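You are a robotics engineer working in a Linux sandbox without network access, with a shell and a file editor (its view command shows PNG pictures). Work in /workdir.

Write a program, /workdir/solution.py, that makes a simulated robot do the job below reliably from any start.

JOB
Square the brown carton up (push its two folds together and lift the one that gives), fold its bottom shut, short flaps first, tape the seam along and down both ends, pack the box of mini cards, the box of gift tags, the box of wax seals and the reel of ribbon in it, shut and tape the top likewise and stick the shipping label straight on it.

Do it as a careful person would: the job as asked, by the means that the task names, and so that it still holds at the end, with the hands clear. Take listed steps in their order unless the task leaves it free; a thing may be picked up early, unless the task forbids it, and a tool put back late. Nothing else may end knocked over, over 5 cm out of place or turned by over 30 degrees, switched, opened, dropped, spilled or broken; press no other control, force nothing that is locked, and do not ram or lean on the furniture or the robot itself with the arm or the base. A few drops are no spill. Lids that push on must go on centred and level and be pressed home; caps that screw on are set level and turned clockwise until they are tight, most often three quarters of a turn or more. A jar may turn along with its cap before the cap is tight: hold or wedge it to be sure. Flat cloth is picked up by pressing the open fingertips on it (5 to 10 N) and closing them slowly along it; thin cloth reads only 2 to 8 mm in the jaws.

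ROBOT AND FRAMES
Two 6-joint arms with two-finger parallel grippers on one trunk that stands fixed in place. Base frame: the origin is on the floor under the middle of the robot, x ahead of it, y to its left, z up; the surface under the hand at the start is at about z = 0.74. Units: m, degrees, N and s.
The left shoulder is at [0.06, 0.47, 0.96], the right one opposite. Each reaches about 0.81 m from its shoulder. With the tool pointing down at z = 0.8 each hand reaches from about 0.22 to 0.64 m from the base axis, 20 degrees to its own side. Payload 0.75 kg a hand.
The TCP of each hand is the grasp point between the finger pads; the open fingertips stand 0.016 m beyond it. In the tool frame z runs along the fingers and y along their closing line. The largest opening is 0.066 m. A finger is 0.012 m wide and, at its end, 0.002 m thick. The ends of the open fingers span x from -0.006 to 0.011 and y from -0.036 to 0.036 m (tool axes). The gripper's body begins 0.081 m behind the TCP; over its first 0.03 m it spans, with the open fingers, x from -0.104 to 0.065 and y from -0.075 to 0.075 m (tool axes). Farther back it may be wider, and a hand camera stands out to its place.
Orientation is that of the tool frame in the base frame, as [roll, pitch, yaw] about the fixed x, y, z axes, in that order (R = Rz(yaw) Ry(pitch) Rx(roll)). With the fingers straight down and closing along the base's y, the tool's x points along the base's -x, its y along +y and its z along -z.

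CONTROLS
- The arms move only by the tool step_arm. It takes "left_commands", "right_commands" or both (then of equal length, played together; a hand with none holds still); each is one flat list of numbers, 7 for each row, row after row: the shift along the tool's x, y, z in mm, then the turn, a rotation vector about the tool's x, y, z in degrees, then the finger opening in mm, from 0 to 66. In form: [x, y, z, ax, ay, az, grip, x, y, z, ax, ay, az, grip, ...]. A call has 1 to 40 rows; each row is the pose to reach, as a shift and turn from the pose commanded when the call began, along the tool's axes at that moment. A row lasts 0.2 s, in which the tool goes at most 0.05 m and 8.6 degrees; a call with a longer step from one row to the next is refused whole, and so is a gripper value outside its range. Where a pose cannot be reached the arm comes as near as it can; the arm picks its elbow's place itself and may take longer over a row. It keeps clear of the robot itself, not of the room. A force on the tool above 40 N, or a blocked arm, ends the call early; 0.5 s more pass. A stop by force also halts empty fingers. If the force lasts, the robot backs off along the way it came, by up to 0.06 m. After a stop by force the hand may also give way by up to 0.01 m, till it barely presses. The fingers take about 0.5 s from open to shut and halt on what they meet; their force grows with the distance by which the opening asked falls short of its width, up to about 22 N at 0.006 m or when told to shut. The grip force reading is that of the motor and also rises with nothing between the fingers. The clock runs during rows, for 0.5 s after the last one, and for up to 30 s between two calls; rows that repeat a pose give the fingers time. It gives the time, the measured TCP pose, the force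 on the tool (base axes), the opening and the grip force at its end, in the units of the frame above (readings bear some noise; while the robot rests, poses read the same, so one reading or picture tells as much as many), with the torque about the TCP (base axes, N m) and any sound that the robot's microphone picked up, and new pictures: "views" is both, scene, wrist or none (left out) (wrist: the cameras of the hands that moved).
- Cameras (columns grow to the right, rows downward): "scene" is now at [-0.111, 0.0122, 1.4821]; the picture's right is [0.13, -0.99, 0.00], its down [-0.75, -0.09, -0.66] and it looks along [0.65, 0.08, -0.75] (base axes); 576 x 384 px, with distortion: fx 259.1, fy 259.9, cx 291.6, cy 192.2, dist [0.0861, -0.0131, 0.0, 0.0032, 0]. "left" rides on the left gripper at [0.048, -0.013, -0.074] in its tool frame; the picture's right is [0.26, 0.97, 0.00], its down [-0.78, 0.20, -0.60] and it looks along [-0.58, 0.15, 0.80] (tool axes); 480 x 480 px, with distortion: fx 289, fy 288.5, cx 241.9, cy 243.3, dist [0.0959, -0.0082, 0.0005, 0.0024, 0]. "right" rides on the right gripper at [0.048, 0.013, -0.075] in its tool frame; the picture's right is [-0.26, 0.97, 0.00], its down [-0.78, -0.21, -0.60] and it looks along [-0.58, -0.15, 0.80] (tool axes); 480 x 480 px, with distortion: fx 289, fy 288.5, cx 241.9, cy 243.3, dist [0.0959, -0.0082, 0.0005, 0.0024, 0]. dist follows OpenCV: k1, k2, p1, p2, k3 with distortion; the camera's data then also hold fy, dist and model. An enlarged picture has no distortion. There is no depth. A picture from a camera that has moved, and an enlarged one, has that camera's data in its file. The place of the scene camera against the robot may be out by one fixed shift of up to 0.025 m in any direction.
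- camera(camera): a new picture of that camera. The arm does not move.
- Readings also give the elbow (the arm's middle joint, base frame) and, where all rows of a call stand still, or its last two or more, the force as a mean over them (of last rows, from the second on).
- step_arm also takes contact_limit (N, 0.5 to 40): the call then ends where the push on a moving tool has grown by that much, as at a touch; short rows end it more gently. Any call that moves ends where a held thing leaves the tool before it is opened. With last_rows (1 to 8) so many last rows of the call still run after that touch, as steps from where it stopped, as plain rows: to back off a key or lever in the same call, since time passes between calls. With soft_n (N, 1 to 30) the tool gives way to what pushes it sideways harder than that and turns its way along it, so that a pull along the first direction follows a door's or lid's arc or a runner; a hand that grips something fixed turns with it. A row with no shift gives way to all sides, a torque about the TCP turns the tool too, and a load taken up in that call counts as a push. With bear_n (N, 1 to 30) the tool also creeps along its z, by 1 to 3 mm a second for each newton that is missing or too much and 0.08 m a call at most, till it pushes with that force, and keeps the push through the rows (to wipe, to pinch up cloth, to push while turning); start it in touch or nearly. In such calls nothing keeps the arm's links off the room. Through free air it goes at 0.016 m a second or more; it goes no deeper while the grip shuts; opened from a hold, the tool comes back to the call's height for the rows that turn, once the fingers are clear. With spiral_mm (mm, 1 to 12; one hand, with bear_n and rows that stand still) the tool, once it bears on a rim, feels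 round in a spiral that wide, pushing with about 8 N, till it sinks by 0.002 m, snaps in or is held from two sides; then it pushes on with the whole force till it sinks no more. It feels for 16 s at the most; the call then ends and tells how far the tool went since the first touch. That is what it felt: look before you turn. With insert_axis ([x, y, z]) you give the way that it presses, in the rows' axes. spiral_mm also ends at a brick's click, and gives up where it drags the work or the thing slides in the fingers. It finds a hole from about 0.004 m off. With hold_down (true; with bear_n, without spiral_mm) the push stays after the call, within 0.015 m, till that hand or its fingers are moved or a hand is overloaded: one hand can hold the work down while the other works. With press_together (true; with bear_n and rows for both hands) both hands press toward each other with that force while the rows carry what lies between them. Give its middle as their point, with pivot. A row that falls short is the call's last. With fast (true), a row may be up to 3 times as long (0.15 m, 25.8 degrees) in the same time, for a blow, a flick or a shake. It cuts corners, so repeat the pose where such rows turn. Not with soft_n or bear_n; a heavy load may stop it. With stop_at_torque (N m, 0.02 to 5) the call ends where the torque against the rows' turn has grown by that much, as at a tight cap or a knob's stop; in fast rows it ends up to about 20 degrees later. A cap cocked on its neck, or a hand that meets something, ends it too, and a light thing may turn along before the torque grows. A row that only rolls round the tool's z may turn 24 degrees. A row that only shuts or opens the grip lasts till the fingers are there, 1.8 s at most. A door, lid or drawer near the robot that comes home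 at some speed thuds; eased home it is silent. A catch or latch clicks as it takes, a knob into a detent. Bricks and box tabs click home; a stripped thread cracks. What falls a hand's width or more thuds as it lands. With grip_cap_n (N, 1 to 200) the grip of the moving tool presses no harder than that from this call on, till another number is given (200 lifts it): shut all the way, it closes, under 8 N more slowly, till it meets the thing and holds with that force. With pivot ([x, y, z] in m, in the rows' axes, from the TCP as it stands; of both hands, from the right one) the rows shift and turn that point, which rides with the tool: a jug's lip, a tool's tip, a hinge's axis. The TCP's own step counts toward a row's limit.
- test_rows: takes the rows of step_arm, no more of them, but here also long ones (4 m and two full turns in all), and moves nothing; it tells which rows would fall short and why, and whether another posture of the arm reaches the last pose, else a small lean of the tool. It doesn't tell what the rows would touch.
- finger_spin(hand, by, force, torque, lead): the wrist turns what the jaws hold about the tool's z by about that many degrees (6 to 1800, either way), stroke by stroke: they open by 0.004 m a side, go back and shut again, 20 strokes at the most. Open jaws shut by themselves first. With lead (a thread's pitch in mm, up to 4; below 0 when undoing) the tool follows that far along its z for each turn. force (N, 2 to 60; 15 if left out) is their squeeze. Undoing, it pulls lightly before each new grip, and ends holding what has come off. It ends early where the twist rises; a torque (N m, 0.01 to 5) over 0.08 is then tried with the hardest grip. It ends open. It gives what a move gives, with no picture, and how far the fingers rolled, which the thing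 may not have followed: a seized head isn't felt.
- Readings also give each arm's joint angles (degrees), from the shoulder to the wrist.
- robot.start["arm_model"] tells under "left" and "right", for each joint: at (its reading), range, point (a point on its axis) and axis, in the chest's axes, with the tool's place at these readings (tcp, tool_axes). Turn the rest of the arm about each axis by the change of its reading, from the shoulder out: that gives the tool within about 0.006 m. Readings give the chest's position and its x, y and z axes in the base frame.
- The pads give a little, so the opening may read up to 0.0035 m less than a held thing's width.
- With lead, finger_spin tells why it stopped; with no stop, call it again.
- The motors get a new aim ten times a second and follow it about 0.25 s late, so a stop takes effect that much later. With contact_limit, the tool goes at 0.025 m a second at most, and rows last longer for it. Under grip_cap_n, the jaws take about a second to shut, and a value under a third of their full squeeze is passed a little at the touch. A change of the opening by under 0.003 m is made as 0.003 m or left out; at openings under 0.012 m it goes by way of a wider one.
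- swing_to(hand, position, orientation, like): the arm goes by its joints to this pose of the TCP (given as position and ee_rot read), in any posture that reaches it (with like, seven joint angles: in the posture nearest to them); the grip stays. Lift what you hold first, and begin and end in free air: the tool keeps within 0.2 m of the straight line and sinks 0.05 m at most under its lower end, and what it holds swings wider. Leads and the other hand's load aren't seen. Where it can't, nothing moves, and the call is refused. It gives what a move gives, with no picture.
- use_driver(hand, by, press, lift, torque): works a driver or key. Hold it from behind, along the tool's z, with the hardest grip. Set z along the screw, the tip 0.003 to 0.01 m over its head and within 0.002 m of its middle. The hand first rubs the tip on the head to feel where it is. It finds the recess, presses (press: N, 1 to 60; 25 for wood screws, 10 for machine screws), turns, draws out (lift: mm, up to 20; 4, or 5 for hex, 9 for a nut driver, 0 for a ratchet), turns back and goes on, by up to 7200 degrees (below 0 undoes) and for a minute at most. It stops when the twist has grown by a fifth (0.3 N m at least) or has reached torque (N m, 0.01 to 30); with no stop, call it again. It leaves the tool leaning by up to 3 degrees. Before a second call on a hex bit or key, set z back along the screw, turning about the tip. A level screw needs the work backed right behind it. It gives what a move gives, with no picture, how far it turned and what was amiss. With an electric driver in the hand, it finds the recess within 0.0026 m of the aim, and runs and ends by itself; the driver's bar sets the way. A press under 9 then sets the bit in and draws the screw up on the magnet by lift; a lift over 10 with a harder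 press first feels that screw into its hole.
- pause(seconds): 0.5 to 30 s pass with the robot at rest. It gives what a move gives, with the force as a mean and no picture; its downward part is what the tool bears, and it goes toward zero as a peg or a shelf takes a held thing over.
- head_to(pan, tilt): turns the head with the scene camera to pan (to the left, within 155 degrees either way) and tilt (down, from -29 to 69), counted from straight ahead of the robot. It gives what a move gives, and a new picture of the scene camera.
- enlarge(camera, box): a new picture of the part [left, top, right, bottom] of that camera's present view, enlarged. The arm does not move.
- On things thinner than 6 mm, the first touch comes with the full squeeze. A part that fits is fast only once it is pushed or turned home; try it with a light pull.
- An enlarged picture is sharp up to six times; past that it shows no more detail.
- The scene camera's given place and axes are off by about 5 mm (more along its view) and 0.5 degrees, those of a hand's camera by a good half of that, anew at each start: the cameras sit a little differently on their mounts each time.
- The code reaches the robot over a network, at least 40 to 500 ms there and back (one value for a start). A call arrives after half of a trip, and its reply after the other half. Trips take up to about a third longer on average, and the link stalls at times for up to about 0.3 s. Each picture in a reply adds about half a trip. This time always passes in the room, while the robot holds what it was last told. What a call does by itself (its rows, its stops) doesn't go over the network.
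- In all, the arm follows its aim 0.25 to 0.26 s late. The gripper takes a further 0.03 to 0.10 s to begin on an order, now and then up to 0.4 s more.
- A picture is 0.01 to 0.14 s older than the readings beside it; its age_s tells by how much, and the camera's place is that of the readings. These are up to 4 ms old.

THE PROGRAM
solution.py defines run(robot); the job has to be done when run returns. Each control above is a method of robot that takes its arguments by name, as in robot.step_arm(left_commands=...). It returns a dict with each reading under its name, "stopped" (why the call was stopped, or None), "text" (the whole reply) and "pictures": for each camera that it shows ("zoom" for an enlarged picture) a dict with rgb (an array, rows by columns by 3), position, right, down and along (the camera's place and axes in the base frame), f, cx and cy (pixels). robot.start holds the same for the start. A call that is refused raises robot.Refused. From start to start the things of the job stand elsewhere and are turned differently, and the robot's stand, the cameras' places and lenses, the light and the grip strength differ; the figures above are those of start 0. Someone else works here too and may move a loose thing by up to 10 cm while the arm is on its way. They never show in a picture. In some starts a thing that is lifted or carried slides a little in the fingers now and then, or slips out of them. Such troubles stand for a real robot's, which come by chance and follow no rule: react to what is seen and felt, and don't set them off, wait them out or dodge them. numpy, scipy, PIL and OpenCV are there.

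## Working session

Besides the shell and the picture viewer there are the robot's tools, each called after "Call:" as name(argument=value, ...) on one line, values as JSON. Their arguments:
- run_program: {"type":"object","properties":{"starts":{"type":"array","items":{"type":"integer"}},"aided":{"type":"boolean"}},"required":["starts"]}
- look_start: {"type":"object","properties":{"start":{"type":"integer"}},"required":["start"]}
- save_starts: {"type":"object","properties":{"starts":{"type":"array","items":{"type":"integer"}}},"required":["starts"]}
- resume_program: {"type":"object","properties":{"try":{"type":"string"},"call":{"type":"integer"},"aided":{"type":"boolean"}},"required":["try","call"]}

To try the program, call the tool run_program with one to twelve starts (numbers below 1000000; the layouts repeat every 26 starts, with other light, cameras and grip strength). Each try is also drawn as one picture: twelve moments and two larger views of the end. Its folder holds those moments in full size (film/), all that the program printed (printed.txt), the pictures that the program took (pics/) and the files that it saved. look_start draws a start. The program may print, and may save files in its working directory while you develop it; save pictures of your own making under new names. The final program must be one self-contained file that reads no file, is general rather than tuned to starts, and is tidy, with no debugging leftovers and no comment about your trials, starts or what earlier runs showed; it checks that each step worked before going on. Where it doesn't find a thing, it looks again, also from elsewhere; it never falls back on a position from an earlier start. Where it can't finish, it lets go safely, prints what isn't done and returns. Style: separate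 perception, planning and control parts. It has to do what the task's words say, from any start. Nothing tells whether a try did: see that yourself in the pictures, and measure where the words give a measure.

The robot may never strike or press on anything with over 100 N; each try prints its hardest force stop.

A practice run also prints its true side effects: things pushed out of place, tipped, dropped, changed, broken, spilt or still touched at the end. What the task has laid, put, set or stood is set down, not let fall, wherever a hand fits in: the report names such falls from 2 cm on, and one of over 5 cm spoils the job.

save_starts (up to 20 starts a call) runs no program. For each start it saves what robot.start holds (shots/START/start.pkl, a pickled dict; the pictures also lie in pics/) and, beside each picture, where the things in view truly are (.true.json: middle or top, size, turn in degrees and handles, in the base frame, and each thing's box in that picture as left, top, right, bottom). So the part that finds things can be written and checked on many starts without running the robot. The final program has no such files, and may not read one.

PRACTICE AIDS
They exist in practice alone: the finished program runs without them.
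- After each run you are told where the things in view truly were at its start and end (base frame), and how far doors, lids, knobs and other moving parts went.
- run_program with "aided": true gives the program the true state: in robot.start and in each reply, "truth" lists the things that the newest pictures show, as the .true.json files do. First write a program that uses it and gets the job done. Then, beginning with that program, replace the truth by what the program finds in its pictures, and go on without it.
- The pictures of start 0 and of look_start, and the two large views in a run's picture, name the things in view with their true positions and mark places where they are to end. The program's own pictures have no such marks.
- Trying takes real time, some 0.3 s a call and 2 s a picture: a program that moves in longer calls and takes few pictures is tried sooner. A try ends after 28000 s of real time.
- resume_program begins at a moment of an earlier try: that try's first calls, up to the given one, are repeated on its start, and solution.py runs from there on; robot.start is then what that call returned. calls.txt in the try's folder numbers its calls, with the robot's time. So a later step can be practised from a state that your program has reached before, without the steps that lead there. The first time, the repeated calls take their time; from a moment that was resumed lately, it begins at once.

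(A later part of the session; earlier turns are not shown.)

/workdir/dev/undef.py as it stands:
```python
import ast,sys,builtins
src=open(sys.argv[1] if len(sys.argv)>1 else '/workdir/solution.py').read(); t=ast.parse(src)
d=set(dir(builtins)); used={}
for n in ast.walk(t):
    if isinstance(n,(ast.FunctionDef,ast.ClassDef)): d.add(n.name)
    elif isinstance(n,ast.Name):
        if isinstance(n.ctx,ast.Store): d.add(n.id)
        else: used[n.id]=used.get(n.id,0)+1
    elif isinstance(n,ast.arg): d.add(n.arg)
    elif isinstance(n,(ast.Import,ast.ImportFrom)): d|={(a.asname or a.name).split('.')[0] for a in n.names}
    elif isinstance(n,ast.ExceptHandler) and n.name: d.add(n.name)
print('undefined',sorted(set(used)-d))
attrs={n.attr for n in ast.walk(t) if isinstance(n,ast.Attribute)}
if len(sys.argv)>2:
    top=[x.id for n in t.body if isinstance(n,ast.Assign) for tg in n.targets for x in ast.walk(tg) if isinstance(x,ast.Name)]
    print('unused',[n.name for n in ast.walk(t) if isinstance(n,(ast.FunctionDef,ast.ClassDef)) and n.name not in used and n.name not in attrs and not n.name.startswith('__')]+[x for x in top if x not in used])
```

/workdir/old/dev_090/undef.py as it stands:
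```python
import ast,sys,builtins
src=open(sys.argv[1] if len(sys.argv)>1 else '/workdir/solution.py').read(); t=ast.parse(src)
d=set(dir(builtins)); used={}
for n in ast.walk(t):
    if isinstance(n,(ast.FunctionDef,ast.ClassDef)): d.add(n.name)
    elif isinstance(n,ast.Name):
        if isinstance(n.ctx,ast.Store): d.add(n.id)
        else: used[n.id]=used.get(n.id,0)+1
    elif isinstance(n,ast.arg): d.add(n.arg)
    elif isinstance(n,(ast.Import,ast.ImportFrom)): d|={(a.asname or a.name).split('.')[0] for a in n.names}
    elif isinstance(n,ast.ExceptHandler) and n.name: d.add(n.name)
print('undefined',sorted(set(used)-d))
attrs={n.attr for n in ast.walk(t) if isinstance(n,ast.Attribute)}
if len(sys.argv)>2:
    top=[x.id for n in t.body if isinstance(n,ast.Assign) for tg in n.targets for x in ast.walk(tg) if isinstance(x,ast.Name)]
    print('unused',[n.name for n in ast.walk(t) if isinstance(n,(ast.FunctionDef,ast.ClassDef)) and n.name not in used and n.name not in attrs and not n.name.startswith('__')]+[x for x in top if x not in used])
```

```bash
cd /workdir && ls dev exp && wc -l dev/*.py && python3 dev/undef.py 2>&1 | tail -20
```

```text
dev:
base.py
camera.py
clear.py
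crop.py
dbg.py
dry.py
ed.py
eyes.py
far.py
find.py
geo.py
gunrep.py
job.py
layouts.pkl
lg.sh
maps.py
mk.sh
mm.py
montage.py
motion.py
plan.py
shapes.py
tidy_test.py
tips.py
tools.py
undef.py
walls.py
world.py

exp:
a1.py
a2.py
a20.py
a21.py
a22.py
a23.py
a24.py
a25.py
a3.py
a4.py
a5.py
a6.py
a7.py
a8.py
a9.py
b1.py
b2.py
c1.py
e1.py
e10.py
e11.py
e12.py
e13.py
e14.py
e15.py
e16.py
e17.py
e18.py
e19.py
e2.py
e20.py
e21.py
e22.py
e23.py
e24.py
e25.py
e26.py
e27.py
e28.py
e29.py
e3.py
e30.py
e4.py
e5.py
e6.py
e7.py
e8.py
e9.py
t1.py
t2.py
t3.py
t4.py
w.py
   200 dev/base.py
    75 dev/camera.py
    48 dev/clear.py
    10 dev/crop.py
   151 dev/dbg.py
    54 dev/dry.py
     8 dev/ed.py
    26 dev/eyes.py
     8 dev/far.py
   251 dev/find.py
    72 dev/geo.py
    23 dev/gunrep.py
   634 dev/job.py
    19 dev/maps.py
    24 dev/mm.py
    15 dev/montage.py
   163 dev/motion.py
   424 dev/plan.py
   108 dev/shapes.py
    48 dev/tidy_test.py
    12 dev/tips.py
    45 dev/tools.py
    16 dev/undef.py
    10 dev/walls.py
   121 dev/world.py
  2565 total
undefined ['turning_over']
```

```bash
cd /workdir && cat dev/mk.sh && cat exp/w.py && cat dev/dbg.py
```

```text
#!/bin/bash
# usage: mk.sh experiment.py
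cd /workdir; cat dev/base.py dev/camera.py dev/shapes.py dev/find.py dev/plan.py dev/motion.py dev/eyes.py dev/world.py dev/job.py dev/dbg.py "$@" > solution.py; python3 -m py_compile solution.py; python3 -m pyflakes solution.py 2>/dev/null | grep undefined
exit 0
run=experiment(whole)
import os, json, pickle, builtins, warnings, time, traceback, copyreg, io
warnings.filterwarnings('ignore')
np.set_printoptions(precision=4,suppress=True,linewidth=200)
def print(*a,**k):
    with open('log.txt','a') as f: builtins.print(*a,file=f)
def truth_of(reply):
    return {t['name']: t for t in (reply.get('truth') or [])}
def f3(v): return np.round(np.asarray(v,float),4).tolist()
def mm(v): return np.round(1000*np.asarray(v,float),1).tolist()
def pack(o):
    if callable(o): return None
    if isinstance(o,dict): return {k:pack(v) for k,v in o.items()}
    if type(o) in (list,tuple): return type(o)(pack(v) for v in o)
    if isinstance(o,View): return {'__c':'View','K':o.K,'dist':o.dist,'pose':pack(o.pose),'shape':o.light.shape}
    if hasattr(o,'__dict__'): return {'__c':type(o).__name__,**pack(o.__dict__)}
    return o.copy() if isinstance(o,np.ndarray) else o
def unpack(o):
    if isinstance(o,dict):
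        d={k:unpack(v) for k,v in o.items() if k!='__c'}
        if '__c' not in o: return d
        if o['__c']=='function': return None
        c=globals()[o['__c']]; n=c.__new__(c); n.__dict__.update(d)
        if c is View: n.light=np.zeros(d['shape'],np.float32)
        return n
    return type(o)(unpack(v) for v in o) if type(o) in (list,tuple) else o
class DRig(Rig):
    """Rig with logging, and with its state saved at each call so that tries can be resumed."""
    def __init__(self, robot):
        super().__init__(robot)
        os.makedirs('pic',exist_ok=True); self.trace=[]; self.n=0; self.truth=truth_of(robot.start); self.states={}; self.fresh=self.truth
    def resume(self,run,call):
        S=pickle.load(open(f'/workdir/runs/{run}/state.pkl','rb')); self.states={k:v for k,v in S.items() if k<=call}
        st=unpack(S[call]); self.n=call; self.truth={**st['truth'],**self.truth}
        self.__dict__.update(st['rig']); self.job.__dict__.update(st['job']); self.job.eyes.__dict__.update(st['eyes'])
    def snap(self):
        J=self.job
        self.states[self.n]=pack(dict(rig={k:getattr(self,k) for k in ('arm','grip','calibration','heard')}|{'last':{k:v for k,v in self.last.items() if k not in('pictures','truth','arm_model')}},truth=self.truth,
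            job={k:v for k,v in J.__dict__.items() if k not in('rig','eyes')},eyes={k:v for k,v in J.eyes.__dict__.items() if k!='rig'}))
    def dump(self,say=True):
        self.snap(); pickle.dump(self.states,open('state.pkl','wb')); pickle.dump(self.trace,open('trace.pkl','wb'))
        if self.trace and say: print('wall',round(self.trace[-1]['wall']-self.trace[0]['wall']),'s, sim',self.last['t'],'calls',self.n)
    def call(self,name,**a):
        self.snap()
        try: r=super().call(name,**a)
        except Refusal as e: self.n+=1; print(f'  #{self.n} {name} REFUSED',str(e)[:150]); raise
        self.n+=1
        self.truth.update(truth_of(r))
        extra=[l for l in r['text'].split('\n') if not l.startswith(('left_','right_','chest','head pan','t:'))]
        extra=[l[:110] for l in extra if l!='taken' and 'joints allow' not in l and not l.startswith(('stops so far','stopped in'))]
        self.trace.append(dict(n=self.n,name=name,args=a,reply={k:v for k,v in r.items() if k!='pictures'},wall=time.time()))
        for c,p in (r.get('pictures') or {}).items():
            cv2.imwrite(f'pic/{self.n:03d}_{c}.png',p['rgb'][...,::-1]); self.trace[-1].setdefault('pics',{})[c]={k:v for k,v in p.items() if k!='rgb'}
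        if r.get('truth'): self.fresh=truth_of(r)
        extra=[l for l in extra if 'rip' not in l or 'snap' in l]
        if (extra and name!='enlarge') or r.get('stopped'): print(f'  #{self.n} {name} stopped={str(r.get("stopped"))[:90]} {extra}')
        return r
    def play(self,tracks,**o):
        for s,t in tracks.items():
            over=max(norm(reach_of(s,P)) for P,_ in t)-STRETCH
            if over>0.002: print(f'  !! #{self.n+1} {s} beyond reach by {over:.3f}')
        return super().play(tracks,**o)
    def show(self,tag='',sides=('left','right')):
        for s in sides:
            m=self.pose(s); c=self.goal(s)
            print(f'#{self.n} {tag} {s[0]} tip={f3(m@TIP)} err={mm(m@TIP-c@TIP)} rerr={np.round(rotvec(m.R@c.R.T),1).tolist()} w={self.width(s)} gf={self.last[s+"_gripper_force"]} q={self.joints(s).round().astype(int).tolist()}')
    def parts(self,tag=''):
        T=self.fresh; c=T.get('brown carton',{})
        print(f'#{self.n}',tag,'carton',c.get('centre'),c.get('yaw'),c.get('tilt'),' '.join(f"{''.join(w[0] for w in k[13:].split()[:2]).replace('bb','Bb').replace('bt','Bt')}={t['now']}" for k,t in sorted(T.items()) if 'now' in t and (t['now']>2 or t['now']<-2)))
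    def look(self,P,radius,tag=None):
        v=self.job.eyes.close_up(np.asarray(P,float),radius)
        if tag is not None: self.parts(tag)
        return v
def experiment(fn,resume=None):
    def run(robot):
        g=DRig(robot); g.job=World(g)
        if resume: g.resume(*resume)
        try: fn(g,g.job)
        except Exception: import sys; print('FAILED',repr(sys.exc_info()[1])[:200],[f'{f.name}:{f.lineno}' for f in traceback.extract_tb(sys.exc_info()[2])][2:]); g.withdraw()
        finally: g.dump()
    return run
def true_carton(g):
    """frame at the body's centre: x left->right wall, y toward the front wall, z toward the top"""
    T=g.fresh; c=T['brown carton']; F=np.array(c['centre'])
    ax=lambda n: unit(T['brown carton '+n]['axis']) if 'brown carton '+n in T else None
    ez=None
    for n,s in (('left wall',-1),('back wall',-1),('right wall',-1)):
        if ax(n) is not None: ez=s*ax(n); break
    ex=None
    for n,s in (('back bottom flap',1),('front bottom flap',-1),('back top flap',-1),('front top flap',1)):
        if ax(n) is not None: ex=s*ax(n); break
    if ex is None: ex=heading(c['yaw'])
    ex=unit(ex-ez*(ex@ez)); ey=np.cross(ez,ex)
    w=[T['brown carton '+n]['now'] for n in ('left wall','right wall') if 'brown carton '+n in T] or [180-T['brown carton back wall']['now']]
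    a=np.radians(w[0])
    return Pose(F-0.0715*np.sin(a)*ey+0.07*np.cos(a)*ex,np.column_stack([ex,ey,ez])),w[0]
def where():
    import sys; return [f'{f.name}:{f.lineno}' for f in traceback.extract_tb(sys.exc_info()[2])][1:4]
def note(J,tag,x,share,more=''):
    g=J.rig
    try:
        C,w=true_carton(g); T=g.fresh; t=f3(T['brown carton']['centre'][:2] if tag=='lying' else C.p[:2])+[round(yaw_of(C),1),w]
        t+=[f"{k.split()[2][0]}{k.split()[3][0]}={v['now']}" for k,v in sorted(T.items()) if 'flap' in k and abs(v['now'])>2]
    except Exception as e: t='no truth'
    print(f'#{g.n}',tag,f3(x[:2]),np.round(x[2:],1).tolist(),round(share,2),more or '','TRUE',*t)

def true_gun(g,guess):
    t=g.fresh['blue tape gun']; c=np.array(t['centre']); h=np.array(t['handles'][0]); tilt=t.get('tilt') or 0
    def f(x):
        R=from_rotvec(x)@guess.R
        return np.concatenate([(R@HANDLE-(h-c))/0.0005,[(np.degrees(np.arccos(np.clip(R[2,2],-1,1)))-tilt)/0.4],x/15])
    return Pose(c,from_rotvec(least_squares(f,np.zeros(3)).x)@guess.R)
def gun_note(g,tag,psi=40):
    T=g.pose('right')
    if 'blue tape gun' not in g.fresh: print(f'#{g.n}',tag,'gun not in view'); return
    G=true_gun(g,T@grip_on_gun(psi).inv()); M=G.inv()@T
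    print(f'#{g.n}',tag,'tcp in gun',mm(M.p),'psi',round(np.degrees(np.arctan2(M.R[2,2],M.R[0,2])),1),'y',np.round(M.R[:,1],2).tolist(),'roller',f3(G@ROLLER),'w',g.width('right'))
    return G
def tape_note(S,tag,s=0.0,radius=0.19):
    J=S.world; g=J.rig; T=g.pose('right'); G0=T@S.grip.inv(); g.look((J.rim.p+G0.p)/2,radius)
    o=f'#{g.n} {tag} kin roller {mm(J.rim.inv()@(G0@ROLLER)-CARD*Z)} w {g.width("right")} F {(J.rim.R.T@g.force("right")).round(0).tolist()}'
    try:
        C,w=true_carton(g); top=level(*C.p[:2],J.rim.p[2]+CARD,yaw_of(C)); o+=f' carton {mm(C.p[:2])} {yaw_of(C):.1f}'
        o+=' '+' '.join(f"{k.split()[2][0]}{k.split()[3][0]}={v['now']}" for k,v in sorted(g.fresh.items()) if 'flap' in k and k.split()[2] in('front','back'))
        G=top.inv()@true_gun(g,G0); o+=f' TRUE roller {mm(G@ROLLER)} beta {np.degrees(np.arcsin(-G.R[0,0])):.1f} side {np.degrees(np.arcsin(G.R[2,2])):.1f} turn {bearing(G.R[:,2])-90+(90-w)*(-1 if J.upright else 1):.1f}'
    except Exception as e: o+=' ?'+str(e)
    print(o)
def peek(g,J,s=0.103):
    P=J.rim@vec(s,0,-0.04); R=pointing(58,yaw_of(J.rim)+150,0)
    g.swing('right',camera_on('right',P,R,0.2)); g.call('pause',seconds=0.5); J.eyes.hand('right'); J.park('right')

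def goods_note(J):
    g=J.rig
    print(' in rim:',*[f"{n.split()[-1]} {mm(J.rim.inv()@np.array(t['centre'])+0.103*Z)} yaw {wrap(t['yaw']-yaw_of(J.rim),180):.0f} tilt {t.get('tilt')};" for n,t in g.fresh.items() if n in GOODS])

def label_note(J,tag=''):
    g=J.rig; g.look(J.rim.p,0.14)
    t=g.fresh.get('shipping label')
    try:
        C,w=true_carton(g); top=level(*C.p[:2],J.rim.p[2]+CARD,yaw_of(C))
        print(f'#{g.n}',tag,'label in top',mm(top.inv()@np.array(t['centre'])),'yaw',round(wrap(t['yaw']+90-yaw_of(C),180),1),'tilt',t['tilt'],t['foot_top_z'])
    except Exception as e: print(f'#{g.n}',tag,'label: no truth')
def carry_note(J,tag):
    g=J.rig; g.look((g.tip('left')+g.tip('right'))/2,0.2)
    try:
        C,w=true_carton(g); lat=np.cross(Z,heading(yaw_of(C)))
        print(f'#{g.n}',tag,'centre',mm(C.p),'yaw',round(yaw_of(C),1),'roll',round(np.degrees(np.arctan2(C.R[:,2]@lat,C.R[2,2])),1),'dip',round(np.degrees(np.arcsin(C.R[2,0])),1),'tips',*[mm(C.inv()@g.tip(s)) for s in SIDES])
    except Exception as e: g.parts(tag)
def whole(g,J,first=None,last=None):
    names='calibrate square short tape turn pack short2 tape2 label'.split(); steps=[(n,s.run) for n,(_,s) in zip(names,stages(J))]
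    for name,step in steps[names.index(first) if first else 0:names.index(last)+1 if last else None]:
        print(f'=== {name} from call {g.n} t={g.last["t"]}'); step(); g.dump(False)
```

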